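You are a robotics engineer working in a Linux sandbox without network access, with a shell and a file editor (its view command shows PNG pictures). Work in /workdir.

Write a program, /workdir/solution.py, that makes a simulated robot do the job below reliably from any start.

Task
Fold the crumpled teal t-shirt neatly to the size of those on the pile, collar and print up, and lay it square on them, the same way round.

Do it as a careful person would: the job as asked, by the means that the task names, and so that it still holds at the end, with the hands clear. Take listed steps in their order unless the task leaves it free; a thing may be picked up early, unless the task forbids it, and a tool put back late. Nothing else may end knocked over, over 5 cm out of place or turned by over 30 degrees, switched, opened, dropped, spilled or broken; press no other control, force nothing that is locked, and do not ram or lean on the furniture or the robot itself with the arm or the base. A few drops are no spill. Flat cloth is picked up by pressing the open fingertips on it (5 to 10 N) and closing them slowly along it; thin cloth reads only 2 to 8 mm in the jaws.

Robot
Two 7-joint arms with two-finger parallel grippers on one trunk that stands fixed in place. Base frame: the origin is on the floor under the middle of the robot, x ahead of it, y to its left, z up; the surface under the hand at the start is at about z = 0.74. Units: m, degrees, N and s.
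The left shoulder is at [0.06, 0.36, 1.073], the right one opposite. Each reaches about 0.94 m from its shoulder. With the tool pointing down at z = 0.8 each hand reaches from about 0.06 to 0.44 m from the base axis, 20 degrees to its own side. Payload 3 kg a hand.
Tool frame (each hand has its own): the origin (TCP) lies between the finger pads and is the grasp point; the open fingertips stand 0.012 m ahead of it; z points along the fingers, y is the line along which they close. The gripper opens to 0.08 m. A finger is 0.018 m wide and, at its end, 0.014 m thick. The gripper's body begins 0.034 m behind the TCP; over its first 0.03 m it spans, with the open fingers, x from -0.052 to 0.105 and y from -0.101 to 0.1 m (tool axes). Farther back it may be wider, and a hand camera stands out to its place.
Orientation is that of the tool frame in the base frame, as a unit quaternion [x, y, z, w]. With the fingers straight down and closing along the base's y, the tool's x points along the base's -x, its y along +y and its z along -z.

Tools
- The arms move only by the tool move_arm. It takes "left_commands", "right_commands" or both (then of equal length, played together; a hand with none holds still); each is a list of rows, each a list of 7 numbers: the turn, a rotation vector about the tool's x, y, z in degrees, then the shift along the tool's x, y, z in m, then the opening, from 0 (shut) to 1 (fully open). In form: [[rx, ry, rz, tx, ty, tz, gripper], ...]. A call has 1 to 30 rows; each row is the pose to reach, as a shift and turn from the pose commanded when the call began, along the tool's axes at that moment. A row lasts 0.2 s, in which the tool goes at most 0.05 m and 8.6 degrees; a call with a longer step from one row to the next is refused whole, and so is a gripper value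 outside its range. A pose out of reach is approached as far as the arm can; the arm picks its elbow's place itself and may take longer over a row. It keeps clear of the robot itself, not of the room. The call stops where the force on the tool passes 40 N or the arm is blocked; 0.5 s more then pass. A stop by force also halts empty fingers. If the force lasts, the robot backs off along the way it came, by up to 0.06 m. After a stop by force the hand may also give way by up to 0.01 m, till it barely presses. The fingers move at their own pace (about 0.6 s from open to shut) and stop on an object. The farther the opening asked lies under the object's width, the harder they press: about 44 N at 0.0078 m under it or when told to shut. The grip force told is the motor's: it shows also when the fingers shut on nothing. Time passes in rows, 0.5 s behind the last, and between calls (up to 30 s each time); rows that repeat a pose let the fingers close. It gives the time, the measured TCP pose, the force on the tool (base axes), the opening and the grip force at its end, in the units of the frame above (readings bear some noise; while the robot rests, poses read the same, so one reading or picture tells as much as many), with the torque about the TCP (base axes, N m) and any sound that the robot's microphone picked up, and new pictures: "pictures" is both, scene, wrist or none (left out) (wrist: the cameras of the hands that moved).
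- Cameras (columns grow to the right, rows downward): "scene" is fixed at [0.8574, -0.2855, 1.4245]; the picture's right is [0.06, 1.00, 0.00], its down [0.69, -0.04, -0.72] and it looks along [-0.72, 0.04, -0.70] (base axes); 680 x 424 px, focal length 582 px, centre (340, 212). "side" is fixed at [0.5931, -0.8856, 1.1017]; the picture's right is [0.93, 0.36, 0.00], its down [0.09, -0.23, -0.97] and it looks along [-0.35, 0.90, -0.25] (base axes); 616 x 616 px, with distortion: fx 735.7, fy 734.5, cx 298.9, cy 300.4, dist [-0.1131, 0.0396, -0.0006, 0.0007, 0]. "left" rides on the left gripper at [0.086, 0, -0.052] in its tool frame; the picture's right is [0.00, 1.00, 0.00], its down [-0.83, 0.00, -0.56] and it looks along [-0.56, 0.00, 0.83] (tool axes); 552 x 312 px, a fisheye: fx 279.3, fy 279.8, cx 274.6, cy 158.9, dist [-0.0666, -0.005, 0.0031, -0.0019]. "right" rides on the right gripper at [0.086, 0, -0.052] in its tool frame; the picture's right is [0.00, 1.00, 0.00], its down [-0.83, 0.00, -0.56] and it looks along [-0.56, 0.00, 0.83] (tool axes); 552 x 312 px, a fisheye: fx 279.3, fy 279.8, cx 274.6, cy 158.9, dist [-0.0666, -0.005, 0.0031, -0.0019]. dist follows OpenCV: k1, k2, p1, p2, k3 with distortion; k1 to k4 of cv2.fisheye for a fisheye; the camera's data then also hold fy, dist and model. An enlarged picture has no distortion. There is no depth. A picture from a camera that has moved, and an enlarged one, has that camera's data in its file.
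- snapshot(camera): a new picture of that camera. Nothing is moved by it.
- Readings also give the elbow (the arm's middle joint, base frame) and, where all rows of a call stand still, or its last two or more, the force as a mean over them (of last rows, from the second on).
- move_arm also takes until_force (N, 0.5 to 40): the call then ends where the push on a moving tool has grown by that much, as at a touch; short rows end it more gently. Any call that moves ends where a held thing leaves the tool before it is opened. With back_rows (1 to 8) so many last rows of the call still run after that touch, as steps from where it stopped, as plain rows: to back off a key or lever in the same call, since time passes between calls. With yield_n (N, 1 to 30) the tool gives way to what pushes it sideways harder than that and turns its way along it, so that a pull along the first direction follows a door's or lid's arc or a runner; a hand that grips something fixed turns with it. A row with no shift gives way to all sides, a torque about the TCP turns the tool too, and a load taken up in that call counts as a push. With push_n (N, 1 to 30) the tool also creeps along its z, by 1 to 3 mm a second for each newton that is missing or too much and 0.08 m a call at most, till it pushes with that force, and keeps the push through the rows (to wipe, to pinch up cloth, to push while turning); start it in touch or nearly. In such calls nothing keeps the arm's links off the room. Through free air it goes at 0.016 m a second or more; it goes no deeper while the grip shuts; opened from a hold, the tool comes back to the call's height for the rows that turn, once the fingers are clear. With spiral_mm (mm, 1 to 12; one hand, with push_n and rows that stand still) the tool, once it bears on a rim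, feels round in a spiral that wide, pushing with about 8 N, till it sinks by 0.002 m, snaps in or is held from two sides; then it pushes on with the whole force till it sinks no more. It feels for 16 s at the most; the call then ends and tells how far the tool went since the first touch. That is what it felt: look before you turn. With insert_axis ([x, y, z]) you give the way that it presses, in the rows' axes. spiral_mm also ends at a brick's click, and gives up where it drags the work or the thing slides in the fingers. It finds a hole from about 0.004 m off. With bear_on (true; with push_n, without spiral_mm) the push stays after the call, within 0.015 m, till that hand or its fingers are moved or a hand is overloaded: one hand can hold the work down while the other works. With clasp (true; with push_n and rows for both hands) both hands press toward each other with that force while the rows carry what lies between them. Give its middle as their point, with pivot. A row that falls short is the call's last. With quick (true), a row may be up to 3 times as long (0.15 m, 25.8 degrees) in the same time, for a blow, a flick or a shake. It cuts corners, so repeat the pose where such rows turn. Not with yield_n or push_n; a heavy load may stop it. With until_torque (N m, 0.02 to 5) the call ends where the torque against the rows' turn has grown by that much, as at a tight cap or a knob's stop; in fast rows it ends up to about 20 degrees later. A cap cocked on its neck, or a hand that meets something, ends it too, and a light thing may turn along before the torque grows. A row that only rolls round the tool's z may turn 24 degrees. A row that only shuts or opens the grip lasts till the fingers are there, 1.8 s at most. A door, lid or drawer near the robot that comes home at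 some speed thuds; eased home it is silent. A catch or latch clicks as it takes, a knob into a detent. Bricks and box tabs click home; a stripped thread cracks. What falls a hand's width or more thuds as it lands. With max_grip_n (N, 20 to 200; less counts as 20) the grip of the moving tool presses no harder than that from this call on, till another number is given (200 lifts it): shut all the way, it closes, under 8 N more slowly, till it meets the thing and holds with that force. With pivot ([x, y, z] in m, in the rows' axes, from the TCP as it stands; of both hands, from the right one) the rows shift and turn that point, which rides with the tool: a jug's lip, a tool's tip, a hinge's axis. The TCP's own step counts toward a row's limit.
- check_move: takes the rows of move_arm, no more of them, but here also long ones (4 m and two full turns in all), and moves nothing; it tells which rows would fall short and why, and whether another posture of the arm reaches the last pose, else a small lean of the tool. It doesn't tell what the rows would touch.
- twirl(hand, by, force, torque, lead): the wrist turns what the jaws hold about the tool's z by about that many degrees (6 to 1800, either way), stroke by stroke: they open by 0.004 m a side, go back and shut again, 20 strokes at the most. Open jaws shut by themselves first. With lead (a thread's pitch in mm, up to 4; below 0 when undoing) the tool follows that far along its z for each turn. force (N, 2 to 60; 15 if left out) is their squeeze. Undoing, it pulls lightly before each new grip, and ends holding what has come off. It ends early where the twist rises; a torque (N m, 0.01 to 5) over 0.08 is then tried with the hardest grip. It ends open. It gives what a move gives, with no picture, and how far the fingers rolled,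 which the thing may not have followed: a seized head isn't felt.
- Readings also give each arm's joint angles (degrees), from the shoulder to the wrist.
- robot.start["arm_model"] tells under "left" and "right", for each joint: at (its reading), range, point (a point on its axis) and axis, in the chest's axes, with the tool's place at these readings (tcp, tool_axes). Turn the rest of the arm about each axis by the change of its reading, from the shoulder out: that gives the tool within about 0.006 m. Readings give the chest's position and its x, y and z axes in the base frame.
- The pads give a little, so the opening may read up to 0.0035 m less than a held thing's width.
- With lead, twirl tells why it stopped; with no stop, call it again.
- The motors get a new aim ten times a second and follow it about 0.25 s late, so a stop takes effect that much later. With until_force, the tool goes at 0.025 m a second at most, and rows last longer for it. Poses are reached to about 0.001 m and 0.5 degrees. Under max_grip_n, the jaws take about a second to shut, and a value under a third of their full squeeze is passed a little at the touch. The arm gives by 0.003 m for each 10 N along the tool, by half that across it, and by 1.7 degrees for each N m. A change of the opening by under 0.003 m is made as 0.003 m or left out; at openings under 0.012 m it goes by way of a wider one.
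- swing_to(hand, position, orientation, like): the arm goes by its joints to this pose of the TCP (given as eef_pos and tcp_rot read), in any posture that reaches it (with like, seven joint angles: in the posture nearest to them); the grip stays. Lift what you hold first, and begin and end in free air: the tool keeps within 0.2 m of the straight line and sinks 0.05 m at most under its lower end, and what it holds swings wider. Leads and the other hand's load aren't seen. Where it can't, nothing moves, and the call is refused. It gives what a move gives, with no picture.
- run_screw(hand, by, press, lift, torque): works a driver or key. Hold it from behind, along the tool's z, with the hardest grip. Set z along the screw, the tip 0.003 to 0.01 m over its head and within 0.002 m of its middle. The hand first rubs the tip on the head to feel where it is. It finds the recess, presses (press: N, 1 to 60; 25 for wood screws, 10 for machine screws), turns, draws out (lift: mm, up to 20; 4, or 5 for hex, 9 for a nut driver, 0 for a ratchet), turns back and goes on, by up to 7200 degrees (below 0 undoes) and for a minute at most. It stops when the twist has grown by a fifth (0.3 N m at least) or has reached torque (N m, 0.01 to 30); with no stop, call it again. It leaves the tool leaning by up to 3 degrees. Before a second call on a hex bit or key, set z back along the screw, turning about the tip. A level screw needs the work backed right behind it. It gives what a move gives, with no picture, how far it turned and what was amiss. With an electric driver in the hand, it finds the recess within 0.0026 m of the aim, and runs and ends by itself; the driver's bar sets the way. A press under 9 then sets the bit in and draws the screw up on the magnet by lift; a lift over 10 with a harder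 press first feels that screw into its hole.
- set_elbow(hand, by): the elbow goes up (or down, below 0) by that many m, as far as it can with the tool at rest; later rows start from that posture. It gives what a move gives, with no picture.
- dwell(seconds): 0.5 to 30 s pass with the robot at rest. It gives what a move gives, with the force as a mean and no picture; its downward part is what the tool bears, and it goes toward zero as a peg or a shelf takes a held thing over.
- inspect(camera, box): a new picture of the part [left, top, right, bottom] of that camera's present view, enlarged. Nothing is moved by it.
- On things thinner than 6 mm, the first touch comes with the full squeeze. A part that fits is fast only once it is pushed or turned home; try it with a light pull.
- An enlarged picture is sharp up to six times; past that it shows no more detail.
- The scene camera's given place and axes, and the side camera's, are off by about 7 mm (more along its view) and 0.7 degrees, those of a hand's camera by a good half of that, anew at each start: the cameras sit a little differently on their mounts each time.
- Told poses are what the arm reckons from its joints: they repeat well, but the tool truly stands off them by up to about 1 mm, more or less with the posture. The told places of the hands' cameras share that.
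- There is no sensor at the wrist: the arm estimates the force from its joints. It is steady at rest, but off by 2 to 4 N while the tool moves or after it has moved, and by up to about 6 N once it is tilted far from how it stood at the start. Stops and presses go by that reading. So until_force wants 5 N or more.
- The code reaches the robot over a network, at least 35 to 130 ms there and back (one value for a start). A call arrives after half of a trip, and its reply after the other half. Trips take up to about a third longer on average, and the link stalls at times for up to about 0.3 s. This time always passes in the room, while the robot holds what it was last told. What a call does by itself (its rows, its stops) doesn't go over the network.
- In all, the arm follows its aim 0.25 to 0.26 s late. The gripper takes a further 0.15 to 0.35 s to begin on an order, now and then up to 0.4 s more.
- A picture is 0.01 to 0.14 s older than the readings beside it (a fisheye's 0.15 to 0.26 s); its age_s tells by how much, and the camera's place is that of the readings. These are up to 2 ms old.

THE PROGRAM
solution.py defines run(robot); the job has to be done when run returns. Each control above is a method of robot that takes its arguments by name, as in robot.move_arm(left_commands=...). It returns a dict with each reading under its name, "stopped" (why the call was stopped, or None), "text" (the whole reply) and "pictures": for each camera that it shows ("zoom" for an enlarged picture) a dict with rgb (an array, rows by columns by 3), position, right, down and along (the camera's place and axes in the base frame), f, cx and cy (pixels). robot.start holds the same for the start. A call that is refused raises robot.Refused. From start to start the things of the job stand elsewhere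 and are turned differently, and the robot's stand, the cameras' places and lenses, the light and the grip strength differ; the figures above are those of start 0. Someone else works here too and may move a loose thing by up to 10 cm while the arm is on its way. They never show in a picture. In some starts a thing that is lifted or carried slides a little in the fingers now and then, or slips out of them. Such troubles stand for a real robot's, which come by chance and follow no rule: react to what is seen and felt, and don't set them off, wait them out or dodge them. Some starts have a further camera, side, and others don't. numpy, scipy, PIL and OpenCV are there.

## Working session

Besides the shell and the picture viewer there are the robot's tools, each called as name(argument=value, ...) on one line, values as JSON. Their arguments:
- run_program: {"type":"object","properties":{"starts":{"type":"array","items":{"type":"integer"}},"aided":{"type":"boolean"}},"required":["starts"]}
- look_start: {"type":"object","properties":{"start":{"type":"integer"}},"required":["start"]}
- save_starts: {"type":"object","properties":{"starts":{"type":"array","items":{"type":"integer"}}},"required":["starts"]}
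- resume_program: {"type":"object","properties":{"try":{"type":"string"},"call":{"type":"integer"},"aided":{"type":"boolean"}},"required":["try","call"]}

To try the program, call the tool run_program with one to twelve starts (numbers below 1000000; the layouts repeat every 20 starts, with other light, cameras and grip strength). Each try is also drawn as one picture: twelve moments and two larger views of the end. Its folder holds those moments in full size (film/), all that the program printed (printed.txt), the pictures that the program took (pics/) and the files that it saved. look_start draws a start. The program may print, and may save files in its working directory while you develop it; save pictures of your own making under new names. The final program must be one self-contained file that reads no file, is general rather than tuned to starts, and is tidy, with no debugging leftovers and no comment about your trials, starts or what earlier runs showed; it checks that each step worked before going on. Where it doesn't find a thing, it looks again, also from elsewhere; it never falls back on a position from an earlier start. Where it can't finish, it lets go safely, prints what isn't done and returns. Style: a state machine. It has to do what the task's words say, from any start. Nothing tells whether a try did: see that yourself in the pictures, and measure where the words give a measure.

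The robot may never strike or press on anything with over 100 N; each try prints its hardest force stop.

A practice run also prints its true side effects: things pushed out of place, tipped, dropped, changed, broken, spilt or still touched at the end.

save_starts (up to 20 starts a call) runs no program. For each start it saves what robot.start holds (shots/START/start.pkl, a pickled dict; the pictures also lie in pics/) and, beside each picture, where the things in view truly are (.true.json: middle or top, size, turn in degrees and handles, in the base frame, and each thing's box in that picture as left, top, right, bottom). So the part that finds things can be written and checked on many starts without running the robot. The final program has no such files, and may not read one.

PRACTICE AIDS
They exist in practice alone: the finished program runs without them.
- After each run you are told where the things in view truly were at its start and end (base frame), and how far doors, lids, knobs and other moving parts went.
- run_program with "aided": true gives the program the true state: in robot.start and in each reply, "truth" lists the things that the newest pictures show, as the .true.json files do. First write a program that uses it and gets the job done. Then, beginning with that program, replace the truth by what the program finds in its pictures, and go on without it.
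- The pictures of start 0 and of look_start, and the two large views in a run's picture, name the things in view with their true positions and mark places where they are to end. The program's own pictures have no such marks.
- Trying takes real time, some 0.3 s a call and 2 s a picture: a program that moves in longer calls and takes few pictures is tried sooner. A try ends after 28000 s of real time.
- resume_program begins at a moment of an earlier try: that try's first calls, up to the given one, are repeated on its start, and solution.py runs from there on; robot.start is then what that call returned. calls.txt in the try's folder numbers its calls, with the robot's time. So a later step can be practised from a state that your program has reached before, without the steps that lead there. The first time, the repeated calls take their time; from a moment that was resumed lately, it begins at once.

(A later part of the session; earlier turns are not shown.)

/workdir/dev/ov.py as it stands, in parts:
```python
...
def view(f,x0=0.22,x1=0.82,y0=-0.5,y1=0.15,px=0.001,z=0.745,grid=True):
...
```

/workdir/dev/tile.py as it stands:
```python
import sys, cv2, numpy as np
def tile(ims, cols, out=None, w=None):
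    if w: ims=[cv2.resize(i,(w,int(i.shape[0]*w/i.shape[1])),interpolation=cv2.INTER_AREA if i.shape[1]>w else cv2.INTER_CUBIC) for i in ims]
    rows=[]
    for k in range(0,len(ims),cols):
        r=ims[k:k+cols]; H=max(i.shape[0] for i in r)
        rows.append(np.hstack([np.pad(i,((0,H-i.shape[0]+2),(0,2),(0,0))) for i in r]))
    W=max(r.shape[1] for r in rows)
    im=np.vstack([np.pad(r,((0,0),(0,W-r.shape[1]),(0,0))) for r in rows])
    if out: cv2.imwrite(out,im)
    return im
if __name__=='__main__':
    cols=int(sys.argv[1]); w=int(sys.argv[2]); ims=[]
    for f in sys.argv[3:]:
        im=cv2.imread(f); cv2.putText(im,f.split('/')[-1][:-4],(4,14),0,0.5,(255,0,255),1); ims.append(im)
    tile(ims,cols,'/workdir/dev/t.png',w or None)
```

View /workdir/dev/t.png

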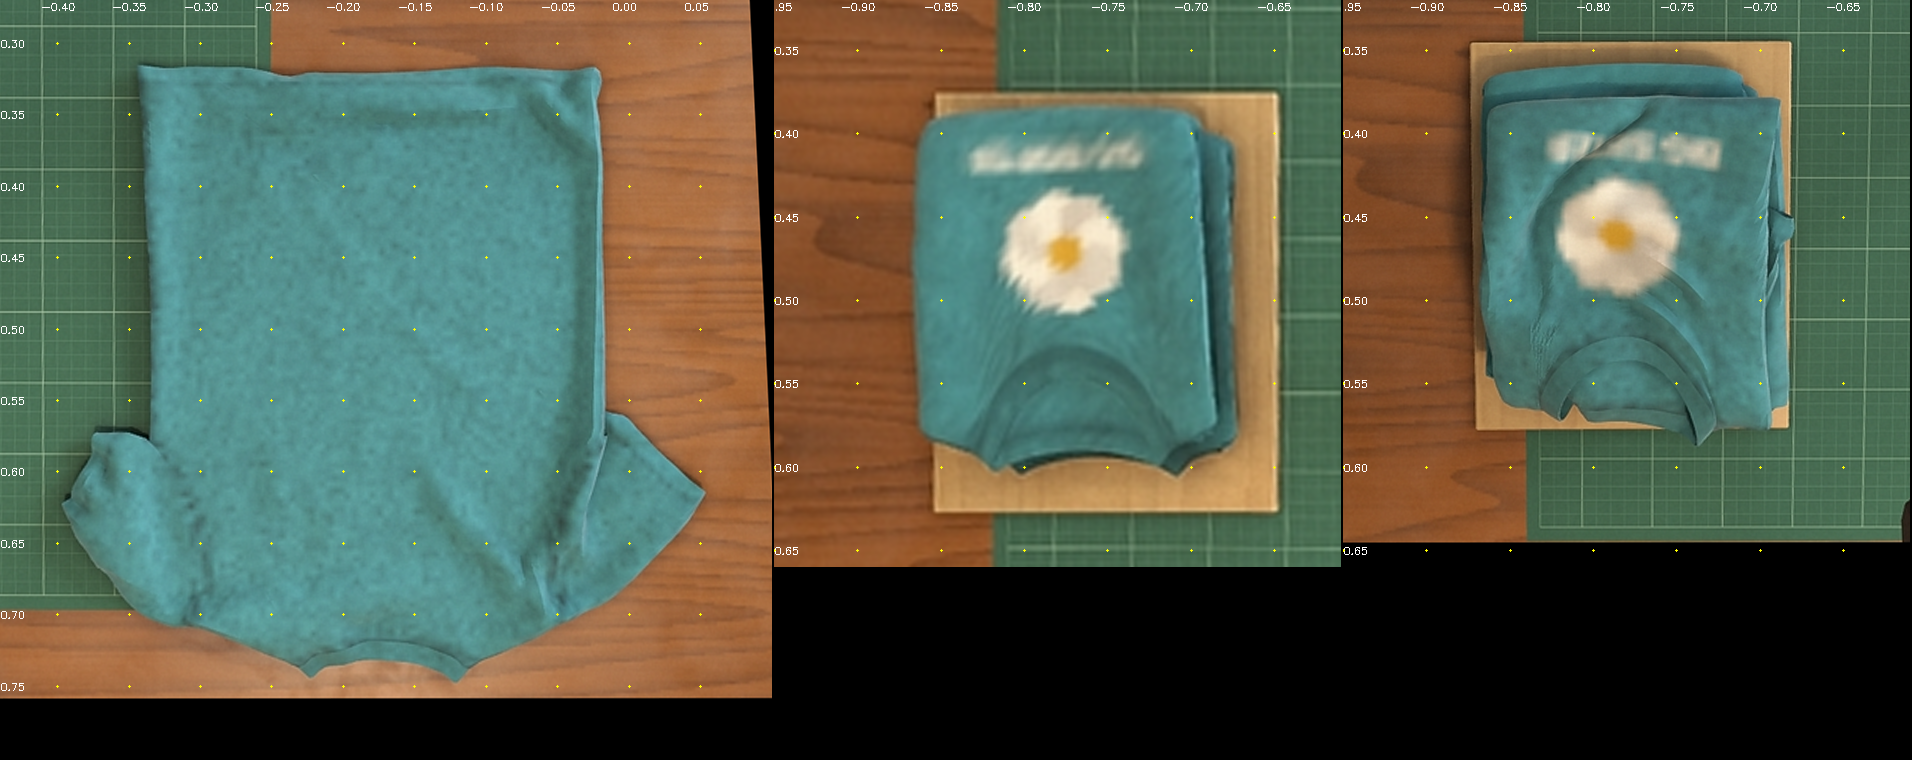

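```bash
cd /workdir; ls; ls dev; cat dev/base1.py; cat dev/vis0.py; cat dev/pio.py; cat dev/ov.py; cat dev/last.sh
```

```text
dev
pics
runs
shots
solution.py
start0
base0.py
base1.py
e1.py
e2.py
e3.py
e4.py
last.sh
m0.png
m1.png
m2.png
m3.png
mont.py
ov.py
pio.py
t.png
t1.png
tile.py
vis0.py
import time, pickle
import numpy as np, cv2
from scipy.spatial.transform import Rotation as Rot

TABLE = 0.74
DOWN = Rot.from_quat([0, 1, 0, 0])
HANDS = ("left", "right")
SH = {"left": np.array([0.06, 0.36, 1.073]), "right": np.array([0.06, -0.36, 1.073])}
LOG = open("log.txt", "w")
def log(*a): print(*a, file=LOG, flush=True)

def ori(yaw=0.0, pitch=0.0, roll=0.0):
    return Rot.from_euler("ZYX", [yaw, -pitch, roll], degrees=True) * DOWN

def wrist_dist(h, p, rot):
    z = rot.apply([0, 0, 1]); d = np.asarray(p) - 0.207 * z - SH[h]
    a = d @ z
    return np.hypot(np.linalg.norm(d - a * z) - 0.088, a)

def azim(h, p): return np.degrees(np.arctan2(p[1] - SH[h][1], p[0] - SH[h][0]))

def lean(h, p, yaw):
    """least lean in the arm's plane that keeps the wrist in comfortable reach"""
    a = np.radians(azim(h, p)); ax = np.array([np.sin(a), -np.cos(a), 0])
    best = None
    for t in sorted(range(-40, 91, 2), key=abs):
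        r = Rot.from_rotvec(ax * np.radians(t)) * ori(yaw)
        d = wrist_dist(h, p, r); e = max(0.27 - d, d - 0.68, 0)
        if best is None or e < best[0] - 1e-4: best = (e, r)
        if e == 0: break
    return best[1]

class Rig:
    def __init__(self, robot):
        self.robot = robot
        self.n = 0
        self.last = robot.start
        self.pos, self.rot, self.grip = {}, {}, {}
        self.truth = None
        for h in HANDS:
            self.sync(h)
            w = self.last[h + "_width"]
            self.grip[h] = 0.0 if self.last[h + "_grasp_force"] > 5 else min(1.0, w / 0.08)
    def sync(self, h):
        self.pos[h] = np.array(self.last[h + "_eef_pos"], float)
        self.rot[h] = Rot.from_quat(self.last[h + "_tcp_rot"])
    def call(self, name, **kw):
        t = time.time()
        r = getattr(self.robot, name)(**kw)
        self.n += 1
        if "time_s" in r: self.last = r
        L = self.last
        log(f"[{self.n}] {name} {time.time()-t:.0f}s t={L['time_s']} {r.get('stopped') or ''}",
              *[f"{h[0]}:{np.round(L[h+'_eef_pos'],3).tolist()} F{np.round(L[h+'_force']).astype(int).tolist()} w{L[h+'_width']*1000:.1f}" for h in HANDS if h+"_commands" in kw or kw.get("hand")==h])
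        for line in r["text"].split("\n"):
            if len(line.split(":")[0]) > 25 and not line.startswith("stopped") and "joints allow" not in line and name != "inspect": log("   !", line)
        for th in r.get("truth", []) or []:
            if "own_corners" in th:
                self.truth = th
                if r.get("pictures"): log("    ", th["own_corners"], th["neck"], th["lies_open"], th["top_z"])
                break
        if r.get("pictures"):
            pickle.dump({k: v for k, v in r.items()}, open(f"r{self.n:03d}.pkl", "wb"))
        return r
    def play(self, tracks, **opt):
        n = max(len(t) for t in tracks.values())
        pics = opt.pop("pictures", None)
        for i in range(0, n, 30):
            kw = dict(opt); ends = {}
            for h, t in tracks.items():
                t = (t + [t[-1]] * n)[:n][i:i + 30]
                inv = self.rot[h].inv()
                kw[h + "_commands"] = [[*map(float, (inv * r).as_rotvec(degrees=True)), *map(float, inv.apply(p - self.pos[h])), float(g)] for p, r, g in t]
                ends[h] = t[-1]
            if pics and i + 30 >= n: kw["pictures"] = pics
            r = self.call("move_arm", **kw)
            for h, (p, ro, g) in ends.items():
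                self.grip[h] = g
                err = np.linalg.norm(p - r[h + "_eef_pos"])
                if r["stopped"] or "push_n" in opt or err > 0.012:
                    self.sync(h)
                    if "push_n" not in opt: log("   off", h, round(err, 3), r[h + "_joint angles"])
                else: self.pos[h], self.rot[h] = np.array(p), ro
            if r["stopped"]: break
        return r
    def go(self, step=0.045, turn=8.0, left=None, right=None, **opt):
        """waypoints (pos, rot, grip, rows), None for unchanged; both hands pass their k-th waypoints together"""
        ways = {h: w for h, w in (("left", left), ("right", right)) if w}
        cur = {h: (self.pos[h], self.rot[h], self.grip[h]) for h in ways}
        out = {h: [] for h in ways}
        for k in range(max(map(len, ways.values()))):
            n, nxt = 1, {}
            for h, w in ways.items():
                p, r, g, m = (list(w[k] if k < len(w) else ()) + [None] * 4)[:4]
                p0, r0, g0 = cur[h]
                nxt[h] = (p0 if p is None else np.array(p, float), r0 if r is None else r, g0 if g is None else g)
                n = max(n, m or 1, int(np.ceil(max(np.linalg.norm(nxt[h][0] - p0) / step, np.degrees((r0.inv() * nxt[h][1]).magnitude()) / turn))))
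            for h in ways:
                (p0, r0, g0), (p, r, g) = cur[h], nxt[h]
                d = (r0.inv() * r).as_rotvec()
                out[h] += [(p0 + f * (p - p0), r0 * Rot.from_rotvec(d * f), g0 + f * (g - g0)) for f in np.arange(1, n + 1) / n]
            cur = nxt
        return self.play(out, **opt)
    def fast(self, **kw): return self.go(step=0.13, turn=22, quick=True, **kw)
    def swing(self, h, p, rot):
        x = rot.apply([0, 1, 0]); az = azim(h, p)
        rel = np.degrees(np.arctan2(-x[0], x[1])) - az
        j7 = rel if h == "left" else -rel
        j7 = (j7 + 225) % 360 - 225
        like = [-az if h == "left" else az, 0, 0, 115, 0, 65, j7]
        r = self.call("swing_to", hand=h, position=list(map(float, p)), orientation=rot.as_quat().tolist(), like=list(map(float, like)))
        log("   joints", r[h + "_joint angles"])
        self.sync(h)
        return r
    def snap(self, cam):
        return self.call("snapshot", camera=cam)

def look(R, x=0.55, y=-0.40):
    up = {h: [(R.pos[h] * [1, 1, 0] + [0, 0, max(0.90, R.pos[h][2])],)] for h in HANDS}
    up["left"].append(([0.42, 0.12, 1.10], ori(-45, 0), 1.0))
    up["right"].append(([x, y, 1.36], ori(0, -28), 1.0))
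    R.fast(**up)
    return R.call("inspect", camera="right", box=[156, 10, 396, 250])

def pose(h, p, yaw):
    """lean about the closing axis only"""
    best = None
    for t in sorted(range(-36, 17, 2), key=abs):
        d = wrist_dist(h, [p[0], p[1], 0.755], ori(yaw, t)); e = max(0.25 - d, d - 0.69, 0)
        if best is None or e < best[0] - 1e-4: best = (e, ori(yaw, t))
    return best[1]
def pinch(R, picks, force=7, op=0.8, z0=0.770, pics=None):
    """picks: hand -> (xy, rot)"""
    R.fast(**{h: [([p[0], p[1], 0.86], o, op), ([p[0], p[1], 0.80],)] for h, (p, o) in picks.items()})
    r0 = R.go(**{h: [([p[0], p[1], z0],)] for h, (p, o) in picks.items()}, step=0.015)
    z = {h: 0.757 for h in picks}
    for k in range(4):
        r = R.go(**{h: [([*picks[h][0], z[h]],)] for h in picks}, step=0.007)
        f = {h: r[h + "_force"][2] - r0[h + "_force"][2] for h in picks}
        if all(v > force - 2.5 for v in f.values()): break
        for h in picks: z[h] -= min(0.0025, max(0, (force - f[h]) / 3000))
    if pics:
        for h in picks: R.snap(h)
    r = R.go(**{h: [(None, None, 0, 1)] for h in picks}, pictures=pics)
    return all(r[h + "_width"] > 0.0008 for h in picks)
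def release(R, hands, op=0.5):
    R.go(**{h: [(None, None, op)] for h in hands})

def swing2(R, h, p, rot, out):
    x = rot.apply([0, 1, 0]); az = azim(h, p)
    rel = np.degrees(np.arctan2(-x[0], x[1])) - az
    j7 = rel if h == "left" else -rel
    j7 = (j7 + 225) % 360 - 225
    like = [(-az if h == "left" else az) - out, 25, out * 1.2, 115, -out * 0.7, 55, j7 + out * 0.6]
    r = R.call("swing_to", hand=h, position=list(map(float, p)), orientation=rot.as_quat().tolist(), like=list(map(float, like)))
    log("   joints", r[h + "_joint angles"], r[h + "_elbow"]); R.sync(h)

def arcs(R, grips, line, n=12, hf=0.75, zend=0.768, extra=0.0):
    """grips: hand -> xy; line: (point, normal)"""
    tr = {}
    for h, p in grips.items():
        d = (p - line[0]) @ line[1]
        t = []
        for k in range(1, n + 1):
            a = np.pi * k / n
            q = p - line[1] * (d + extra / 2) * (1 - np.cos(a))
            t.append((np.array([*q, 0.755 + (zend - 0.755) * k / n + hf * abs(d) * np.sin(a)]), R.rot[h], 0.0))
        tr[h] = t
    return tr


def project(pic, P):
    d = np.asarray(P, float) - pic["position"]
    x, y, z = d @ pic["right"], d @ pic["down"], d @ pic["along"]
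    if pic.get("model") == "fisheye":
        r = np.hypot(x, y) + 1e-12
        t = np.arctan2(r, z)
        k = pic["dist"]
        s = t * (1 + k[0] * t**2 + k[1] * t**4 + k[2] * t**6 + k[3] * t**8) / r
        s = np.where(t < 1.35, s, 1e6)
        a, b = x * s, y * s
    else:
        z = np.maximum(z, 1e-6)
        a, b = x / z, y / z
    return np.stack([pic["f"] * a + pic["cx"], pic.get("fy", pic["f"]) * b + pic["cy"]], -1)

X0, X1, Y0, Y1, PX = 0.15, 1.05, -1.05, 0.25, 0.002
GX, GY = np.meshgrid(np.arange(X0, X1, PX), np.arange(Y0, Y1, PX), indexing="ij")

def ortho(pic, z=TABLE + 0.003):
    uv = project(pic, np.stack([GX, GY, np.full_like(GX, z)], -1)).astype(np.float32)
    return cv2.remap(pic["rgb"], uv[..., 0], uv[..., 1], cv2.INTER_LINEAR)

def teal(rgb):
    f = cv2.GaussianBlur(rgb, (0, 0), 0.8).astype(np.float32) + 1
    r, g, b = f[..., 0], f[..., 1], f[..., 2]
    return (g > 1.15 * r) & ((b - r) / np.maximum(g - r, 1) > 0.66) & (g > 15)

def blob(mask, near):
    m = cv2.morphologyEx(mask.astype(np.uint8), cv2.MORPH_OPEN, np.ones((3, 3)))
    n, lab, st, c = cv2.connectedComponentsWithStats(m)
    best = min((i for i in range(1, n) if st[i, 4] * PX**2 > 0.01), key=lambda i: np.hypot(X0 + c[i, 1] * PX - near[0], Y0 + c[i, 0] * PX - near[1]))
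    return lab == best
import json, glob, numpy as np, cv2
def load(f):
    p={k:(np.array(v) if isinstance(v,list) else v) for k,v in json.load(open(f[:-4]+'.json')).items()}
    p['rgb']=cv2.imread(f)[:,:,::-1].copy(); return p
def survey(s): return [load(f) for f in sorted(glob.glob(glob.glob(f'/workdir/runs/02[01]_start{s}')[0]+'/pics/*zoom.png'))]
import sys, json, numpy as np, cv2
sys.path.insert(0,'/workdir/dev')
from tile import tile
TABLE=0.74
exec(open('/workdir/dev/vis0.py').read())
def load(f):
    p={k:(np.array(v) if isinstance(v,list) else v) for k,v in json.load(open(f[:-4]+'.json')).items()}
    p['rgb']=cv2.imread(f)[:,:,::-1].copy(); return p
def view(f,x0=0.22,x1=0.82,y0=-0.5,y1=0.15,px=0.001,z=0.745,grid=True):
    p=load(f)
    gx,gy=np.meshgrid(np.arange(x0,x1,px),np.arange(y0,y1,px),indexing='ij')
    uv=project(p,np.stack([gx,gy,np.full_like(gx,z)],-1)).astype(np.float32)
    im=cv2.remap(p['rgb'],uv[...,0],uv[...,1],cv2.INTER_CUBIC)[:,:,::-1].copy()
    if grid:
        for x in np.arange(np.ceil(x0*20),x1*20)/20:
            r=int(round((x-x0)/px)); cv2.putText(im,f'{x:.2f}',(0,r+4),0,0.35,(255,255,255),1)
            for y in np.arange(np.ceil(y0*20),y1*20)/20:
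                c=int(round((y-y0)/px)); cv2.drawMarker(im,(c,r),(0,255,255),0,3,1)
        for y in np.arange(np.ceil(y0*20),y1*20)/20:
            cv2.putText(im,f'{y:.2f}',(int((y-y0)/px)-16,10),0,0.35,(255,255,255),1)
    return im
if __name__=='__main__':
    b=[float(v) for v in sys.argv[1].split(',')]
    tile([view(f,*b) for f in sys.argv[2:]],3,'/workdir/dev/t.png')
cd /workdir; date; d=$(ls -d runs/* | tail -1); echo $d; cat $d/log.txt; tail -1 $d/calls.txt; python3 dev/tile.py ${3:-3} ${4:-500} $(ls $d/pics/*.png | grep -E "${1:-zoom}" | sort | tail -${2:-3})
```

```bash
cd /workdir; ls runs | tr '\n' ' '; cat dev/e4.py; ls runs/019_start0; ls runs/020_start3 runs/020_start3/pics; cat dev/tile.py
```

```text
002_start1 003_start0 004_start0 004_start19 004_start3 004_start8 005_start0 006_start0 007_start0 008_start0 009_start0 010_start0 011_start0 012_start0 013_start0 014_start0 015_start0 016_start0 017_start0 018_start0 019_start0 020_start0 020_start1 020_start10 020_start11 020_start2 020_start3 020_start4 020_start5 020_start6 020_start7 020_start8 020_start9 021_start12 021_start13 021_start14 021_start15 021_start16 021_start17 021_start18 021_start19 def cam_pose(x, y, z, yaw):
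    o = ori(yaw, -28)
    return np.array([x, y, z]) - o.apply([0.086, 0, -0.052]), o
def run(robot):
    R = Rig(robot)
    R.swing("left", [0.32, 0.42, 1.12], ori(0))
    for x, y, z, yaw in ((0.55, -0.40, 1.38, 0), (0.55, -0.40, 1.38, 180), (0.55, -0.15, 1.38, 0), (0.50, -0.75, 1.22, 0)):
        R.swing("right", *cam_pose(x, y, z, yaw))
        if y == -0.40 and yaw == 0: R.snap("right")
        R.call("inspect", camera="right", box=[96, 5, 456, 305])
calls.txt
film
film.png
log.txt
pics
printed.txt
r007.pkl
r008.pkl
r009.pkl
r010.pkl
r011.pkl
r014.pkl
solution.py
runs/020_start3:
calls.txt
film
film.png
log.txt
pics
printed.txt
r003.pkl
r004.pkl
r006.pkl
solution.py

runs/020_start3/pics:
000_left.json
000_left.png
000_right.json
000_right.png
000_scene.json
000_scene.png
000_side.json
000_side.png
004_right.json
004_right.png
005_zoom.json
005_zoom.png
007_zoom.json
007_zoom.png
import sys, cv2, numpy as np
def tile(ims, cols, out=None, w=None):
    if w: ims=[cv2.resize(i,(w,int(i.shape[0]*w/i.shape[1])),interpolation=cv2.INTER_AREA if i.shape[1]>w else cv2.INTER_CUBIC) for i in ims]
    rows=[]
    for k in range(0,len(ims),cols):
        r=ims[k:k+cols]; H=max(i.shape[0] for i in r)
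        rows.append(np.hstack([np.pad(i,((0,H-i.shape[0]+2),(0,2),(0,0))) for i in r]))
    W=max(r.shape[1] for r in rows)
    im=np.vstack([np.pad(r,((0,0),(0,W-r.shape[1]),(0,0))) for r in rows])
    if out: cv2.imwrite(out,im)
    return im
if __name__=='__main__':
    cols=int(sys.argv[1]); w=int(sys.argv[2]); ims=[]
    for f in sys.argv[3:]:
        im=cv2.imread(f); cv2.putText(im,f.split('/')[-1][:-4],(4,14),0,0.5,(255,0,255),1); ims.append(im)
    tile(ims,cols,'/workdir/dev/t.png',w or None)
```

```bash
cd /workdir; for r in 009 010 011 018 019; do echo "=== $r"; sed -n '/^def blob/,$p' runs/${r}_start0/solution.py | tail -n +6 | head -120; [ -z "$(grep 'def blob' runs/${r}_start0/solution.py)" ] && sed -n '/^def run/,$p' runs/${r}_start0/solution.py; done
```

```text
=== 009
def run(robot):
    R = Rig(robot)
    a, b = np.array([0.443, -0.036]), np.array([0.444, -0.311])
    R.swing("right", [*b, 0.92], ori(45))
    if not pinch(R, {"left": (a, ori(-45, 0)), "right": (b, ori(45))}, op=0.65, pics="wrist"): return
    R.go(left=[([*a, 0.80],), ([0.68, -0.033, 1.19], ori(-45, 20))], right=[([*b, 0.80],), ([0.68, -0.313, 1.19], ori(45, 0))], pictures="both")
    R.snap("side")
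    R.go(left=[([0.68, -0.033, 1.13],), ([0.33, -0.033, 0.80], ori(-45)), ([0.30, -0.033, 0.765],)], right=[([0.68, -0.313, 1.13],), ([0.33, -0.313, 0.80], ori(45,-20)), ([0.30, -0.313, 0.765],)], pictures="both")
    release(R, HANDS)
    look(R, 0.52, -0.2)
    R.call("inspect", camera="right", box=[176, 30, 376, 230])
=== 010
def run(robot):
    R = Rig(robot)
    a, b = np.array([0.660, -0.040]), np.array([0.650, -0.305])
    R.swing("right", [*b, 0.92], ori(100))
    if not pinch(R, {"left": (a, ori(-105, 0)), "right": (b, ori(100))}, op=0.5, pics="wrist"): return
    R.go(left=[([*a, 0.80],), ([0.34, -0.040, 1.17], ori(-100, 0))], right=[([*b, 0.80],), ([0.34, -0.305, 1.17], ori(100, 0))], pictures="both")
    R.snap("side")
    R.go(left=[([0.30, -0.04, 1.12],), ([0.67, -0.04, 0.79]), ([0.70, -0.04, 0.760],)][:1] + [([0.67, -0.04, 0.79],), ([0.70, -0.04, 0.760],)], right=[([0.30, -0.305, 1.12],), ([0.67, -0.305, 0.79],), ([0.70, -0.305, 0.760],)], pictures="both")
    release(R, HANDS)
    look(R, 0.52, -0.2)
    R.call("inspect", camera="right", box=[176, 30, 376, 230])
=== 011
def run(robot):
    R = Rig(robot)
    a, b = np.array([0.610, 0.022]), np.array([0.352, -0.030])
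    swing2(R, "left", [*a, 0.92], ori(-170), 30)
    swing2(R, "right", [*b, 0.92], ori(0), 0)
    if not pinch(R, {"left": (a, ori(-180, 0)), "right": (b, ori(0))}, op=0.45): return
    R.play(arcs(R, {"left": a, "right": b}, (np.array([0.5, -0.082]), np.array([0, 1.0]))), pictures="both")
    release(R, HANDS, 0.35)
    look(R, 0.52, -0.2)
    a, b = np.array([0.352, -0.332]), np.array([0.625, -0.357])
    swing2(R, "right", [*b, 0.92], ori(170), 45)
    swing2(R, "left", [*a, 0.92], ori(0), 0)
    if not pinch(R, {"left": (a, ori(0, 0)), "right": (b, ori(180))}, op=0.45): return
    R.play(arcs(R, {"left": a, "right": b}, (np.array([0.5, -0.272]), np.array([0, -1.0]))), pictures="both")
    release(R, HANDS, 0.35)
    look(R, 0.52, -0.2)
=== 018
def run(robot):
    R = Rig(robot)
    a, b = np.array([0.726, -0.112]), np.array([0.728, -0.25])
    oa, ob = ry(-5) * ori(-90, 17), ori(90, 12)
    log(wrist_dist("left", [*a, 0.755], oa))
    swing2(R, "left", [a[0], a[1] + 0.02, 0.90], oa, 0)
    swing2(R, "right", [b[0], b[1] - 0.04, 0.92], ob, 0)
    if not pinch(R, {"left": (a, oa), "right": (b, ob)}, op=0.55, pics="wrist"): return
    def both(*w, **k): return R.go(left=[([x, a[1], z], ry(t) * ori(-90, 14)) for x, z, t in w], right=[([x, b[1], z], ry(t) * ob) for x, z, t in w], **k)
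    both((0.73, 0.85, -5), (0.71, 0.94, -5), pictures="both")
    R.snap("side")
    both((0.62, 0.92, -10), (0.53, 0.86, -20), step=0.03)
    R.snap("side")
    both((0.46, 0.81, -25), (0.435, 0.785, -25), step=0.03, pictures="both")
    R.snap("side")
    release(R, HANDS, 0.35)
    both((0.405, 0.79, -25), (0.38, 0.86, -10))
    R.fast(left=[([0.42, 0.15, 1.0], ori(-45))])
    R.swing("right", [0.50, -0.2, 1.15], ori(0, -28))
    R.call("inspect", camera="right", box=[156, 10, 396, 250])
    R.snap("side")
=== 019
def run(robot):
    R = Rig(robot)
    b = np.array([0.512, -0.095])
    R.fast(left=[([0.40, 0.30, 1.1],)])
    swing2(R, "right", [*b, 0.92], ori(180, 0, 6), 0)
    if not pinch(R, {"right": (b, ori(180, 0, 6))}, op=0.7, pics="wrist"): return
    p = b.copy(); w = []
    n = 24; L = 0.135; phi = np.radians(72)
    for k in range(n):
        th = np.pi * (k + 0.5) / n
        d = np.pi / 2 - th - phi
        p = p + np.pi / n * L / np.sin(phi) * np.array([np.cos(d), np.sin(d)])
        w.append(([*p, 0.762 + min(k + 1, 4) * 0.004], ori(180 - 180 * (k + 1) / n, 0, 6 + min(k, 10))))
    R.go(right=w, pictures="both")
    R.go(right=[([0.55, -0.44, 0.79], ori(-10, 0, 20)), ([0.50, -0.54, 0.82], ori(0, 0, 20))], step=0.035, pictures="wrist")
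    R.go(right=[([0.492, -0.62, 0.865],), ([0.492, -0.72, 0.87],), ([0.492, -0.80, 0.845],), ([0.492, -0.845, 0.822],)], step=0.03, pictures="wrist")
    release(R, ["right"], 0.6)
    peek(R)
```

View /workdir/start0/pics/000_scene.png

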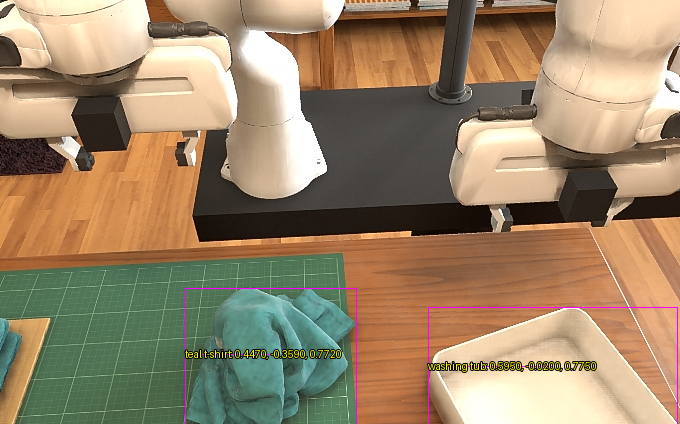

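```bash
cd /workdir; for r in 003 005 006 007 008; do echo "=== $r"; sed -n '/^def run/,$p' runs/${r}_start0/solution.py; done; cat runs/008_start0/log.txt | cut -c1-200
```

```text
=== 003
def run(robot):
    R = Rig(robot)
    R.go(left=[([0.45,0.1,1.15],ori(-60,0))], right=[([0.50,-0.45,1.25], ori(0,-34))], pictures="both")
    r=R.call("inspect", camera="right", box=[60,60,260,260])
    print(r["text"]); print({k:v for k,v in r["pictures"]["zoom"].items() if k!="rgb"}, r["pictures"]["zoom"]["rgb"].shape)
    R.go(right=[([0.45,-0.36,0.90], ori(0,0))], pictures="wrist")
    R.go(right=[([0.45,-0.36,0.80], ori(0,0))], step=0.03)
    r=R.go(right=[(None,None,0,4),(None,None,0,2)], pictures="both")
    print(r["text"])
    R.go(right=[([0.45,-0.36,1.30],)], left=[([0.45,0.10,1.05],ori(-90,50))], pictures="both")
    R.call("dwell", seconds=2)
    R.snap("left")
=== 005
def run(robot):
    R = Rig(robot)
    R.swing("left", [0.42, 0.0, 1.05], ori(-60, 0))
    a, b = np.array([0.345, -0.365]), np.array([0.675, -0.435])
    pinch(R, {"left": (a, ori(-70, 12)), "right": (b, ori(0, 0))}, z0=0.78)
    pl, pr = [0.50, -0.19, 1.20], [0.50, -0.57, 1.20]
    R.go(left=[([*a, 0.85],), (pl, ori(-20, 0))], right=[([*b, 0.85],), (pr, ori(20, 0))], pictures="both")
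    R.snap("side")
    R.go(left=[([0.5, -0.165, 1.20],)], right=[([0.5, -0.595, 1.20],)], pictures="both")
    R.snap("side")
=== 006
def run(robot):
    R = Rig(robot)
    R.swing("left", [0.40, 0.25, 1.05], ori(-20, 0))
    R.swing("right", [0.626, -0.123, 0.92], ori(17, 0))
    R.go(right=[([0.626, -0.123, 0.793],)], pictures="wrist")
    R.go(right=[(None, None, 0)], max_grip_n=40, pictures="wrist")
    R.go(right=[([0.76, -0.17, 0.794], ori(-20)), ([0.78, -0.30, 0.794], ori(-60)), ([0.77, -0.58, 0.794], ori(-90))], step=0.03, turn=6, pictures="wrist")
    R.go(right=[(None, None, 0.6)], max_grip_n=200)
    R.go(right=[([0.77, -0.58, 0.88],)])
    b = np.array([0.675, -0.43])
    pinch(R, {"right": (b, ori(0, 0))}, z0=0.772)
    R.go(right=[([0.66, -0.40, 0.85],), ([0.58, 0.02, 0.85], ori(60)), ([0.58, 0.02, 0.77],)], pictures="both")
    R.go(right=[(None, None, 0.6)])
    look(R, 0.55, -0.25)
    T = np.array(R.truth["own_corners"]); s1, s2 = T[2, :2], T[3, :2]
    u = (s1 - s2) / np.linalg.norm(s1 - s2); a, b = s1 - 0.02 * u, s2 + 0.02 * u
    R.swing("right", [*b, 0.92], lean("right", [*b, 0.76], 0))
    pinch(R, {"left": (a, ori(-30, 0)), "right": (b, lean("right", [*b, 0.76], 0))}, z0=0.775)
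    R.go(left=[([*a, 0.85],), ([0.36, 0.03, 1.20], ori(0, 0))], right=[([*b, 0.85],), ([0.36, -0.37, 1.20], ori(0, 0))], pictures="both")
    R.go(left=[([0.36, 0.05, 1.20],)], right=[([0.36, -0.39, 1.20],)], pictures="both")
    R.snap("side")
    R.go(left=[([0.36, 0.05, 1.08],), ([0.72, 0.05, 0.78],)], right=[([0.36, -0.39, 1.08],), ([0.72, -0.39, 0.78],)], pictures="both")
    R.go(left=[(None, None, 0.6)], right=[(None, None, 0.6)])
    look(R, 0.52, -0.2)
=== 007
def run(robot):
    R = Rig(robot)
    s1, s2 = np.array([0.583, 0.059]), np.array([0.316, -0.301])
    u = (s1 - s2) / np.linalg.norm(s1 - s2); a, b = s1 - 0.025 * u, s2 + 0.025 * u
    R.swing("right", [*b, 0.92], lean("right", [*b, 0.76], -30))
    pinch(R, {"left": (a, ori(-30, 0)), "right": (b, lean("right", [*b, 0.76], -30))}, pics="wrist")
    R.go(left=[([*a, 0.85],), ([0.36, 0.03, 1.20], ori(0, 0))], right=[([*b, 0.85],), ([0.36, -0.37, 1.20], ori(0, 0))], pictures="both")
    R.go(left=[([0.36, 0.05, 1.20],)], right=[([0.36, -0.39, 1.20],)], pictures="both")
    R.snap("side")
    R.go(left=[([0.36, 0.05, 1.06],), ([0.72, 0.05, 0.78],)], right=[([0.36, -0.39, 1.06],), ([0.72, -0.39, 0.78],)], pictures="both")
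    release(R, HANDS)
    look(R, 0.52, -0.2)
=== 008
def run(robot):
    R = Rig(robot)
    s1, s2 = np.array([0.583, 0.059]), np.array([0.316, -0.301])
    u = (s1 - s2) / np.linalg.norm(s1 - s2); a, b = s1 - 0.025 * u, s2 + 0.02 * u
    R.swing("right", [*b, 0.92], pose("right", b, 50))
    if not pinch(R, {"left": (a, ori(-100, 0)), "right": (b, pose("right", b, 50))}, pics="wrist"): return
    R.go(left=[([*a, 0.85],), ([0.38, 0.03, 1.20], ori(-70, 0))], right=[([*b, 0.85],), ([0.38, -0.37, 1.20], ori(85, 0))], pictures="both")
    R.go(left=[([0.38, 0.045, 1.20],)], right=[([0.38, -0.385, 1.20],)], pictures="both")
    R.snap("side")
    R.go(left=[([0.38, 0.045, 1.06],), ([0.72, 0.045, 0.78],)], right=[([0.38, -0.385, 1.06],), ([0.72, -0.385, 0.78],)], pictures="both")
    release(R, HANDS)
    look(R, 0.52, -0.2)
[1] swing_to 2s t=110.7  r:[0.328, -0.285, 0.92] F[0, -2, -1] w79.5
   joints [63.5, -36.8, -50.0, 165.9, -39.5, 61.1, -1.0]
[2] move_arm 1s t=113.0  l:[0.567, 0.037, 0.8] F[1, -3, 1] w64.0 r:[0.328, -0.285, 0.799] F[-1, -2, -2] w63.6
[3] move_arm 3s t=114.2  l:[0.567, 0.038, 0.77] F[0, 0, 2] w64.0 r:[0.328, -0.284, 0.77] F[1, -2, 0] w63.6
[4] move_arm 3s t=115.1  l:[0.567, 0.037, 0.758] F[0, -2, 2] w64.0 r:[0.328, -0.285, 0.757] F[0, -2, 0] w63.6
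[5] move_arm 2s t=115.9  l:[0.567, 0.037, 0.756] F[0, -1, 1] w64.0 r:[0.328, -0.284, 0.756] F[-1, -2, 7] w63.3
[6] move_arm 2s t=116.7  l:[0.567, 0.037, 0.755] F[0, 0, 4] w63.6 r:[0.328, -0.284, 0.756] F[-1, -1, 7] w63.3
[7] move_arm 2s t=117.5  l:[0.568, 0.037, 0.755] F[0, -1, 8] w63.6 r:[0.328, -0.284, 0.756] F[-2, -2, 9] w63.3
[8] snapshot 1s t=117.5 
     [[0.566, -0.128, 0.742], [0.713, -0.228, 0.762], [0.584, 0.059, 0.749], [0.319, -0.3, 0.752]] [0.523, -0.181, 0.749] 0.48 0.782
[9] snapshot 1s t=117.5 
     [[0.566, -0.128, 0.742], [0.713, -0.228, 0.762], [0.584, 0.059, 0.749], [0.319, -0.3, 0.752]] [0.523, -0.181, 0.749] 0.48 0.782
[10] move_arm 10s t=119.9  l:[0.568, 0.037, 0.755] F[3, -3, 10] w3.7 r:[0.329, -0.284, 0.756] F[1, -2, 8] w4.1
     [[0.566, -0.128, 0.742], [0.713, -0.228, 0.762], [0.565, 0.059, 0.746], [0.318, -0.293, 0.748]] [0.522, -0.181, 0.751] 0.46 0.78
[11] move_arm 17s t=123.8  l:[0.381, 0.03, 1.201] F[0, -2, 0] w3.7 r:[0.381, -0.372, 1.199] F[0, 0, -1] w4.1
     [[0.376, -0.316, 0.885], [0.418, -0.025, 0.891], [0.366, 0.048, 1.194], [0.379, -0.383, 1.188]] [0.384, -0.171, 1.088] 0.18 1.217
[12] move_arm 5s t=124.7  l:[0.38, 0.045, 1.201] F[1, -3, 0] w3.7 r:[0.381, -0.386, 1.199] F[0, 0, 0] w4.1
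     [[0.382, -0.314, 0.887], [0.406, -0.023, 0.893], [0.366, 0.063, 1.193], [0.379, -0.397, 1.188]] [0.378, -0.173, 1.106] 0.13 1.217
[13] snapshot 1s t=124.7 
     [[0.38, -0.314, 0.888], [0.407, -0.024, 0.894], [0.366, 0.062, 1.193], [0.379, -0.397, 1.188]] [0.377, -0.173, 1.106] 0.13 1.217
[14] move_arm 15s t=128.1  l:[0.72, 0.042, 0.782] F[-1, -2, 1] w3.7 r:[0.719, -0.385, 0.778] F[-2, -1, 0] w4.1
     [[0.428, -0.326, 0.742], [0.428, -0.021, 0.743], [0.705, 0.059, 0.774], [0.717, -0.396, 0.768]] [0.641, -0.175, 0.746] 0.7 0.799
[15] move_arm 4s t=129.3  l:[0.72, 0.043, 0.78] F[1, -3, 1] w40.0 r:[0.719, -0.385, 0.778] F[-1, -2, -1] w40.0
[16] move_arm 2s t=131.7  l:[0.42, 0.12, 1.101] F[0, -3, 0] w79.9 r:[0.522, -0.202, 1.36] F[1, -1, -2] w79.9
[17] inspect 1s t=131.7 
     [[0.429, -0.326, 0.742], [0.428, -0.021, 0.743], [0.727, 0.068, 0.753], [0.724, -0.408, 0.754]] [0.641, -0.174, 0.746] 0.74 0.769
```

```bash
cd /workdir; cat > dev/sv.py <<'E'
import sys; sys.path.insert(0,'dev')
import glob, ov
from tile import tile
ims=[]
for s in range(20):
    f=sorted(glob.glob(glob.glob(f'/workdir/runs/02[01]_start{s}')[0]+'/pics/*zoom.png'))[1]
    ims.append(ov.view(f,0.2,1.0,-1.0,0.25,0.0032,0.745,False))
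tile(ims,4,'dev/t.png')
E
python3 dev/sv.py
```

```text
(no output)
```

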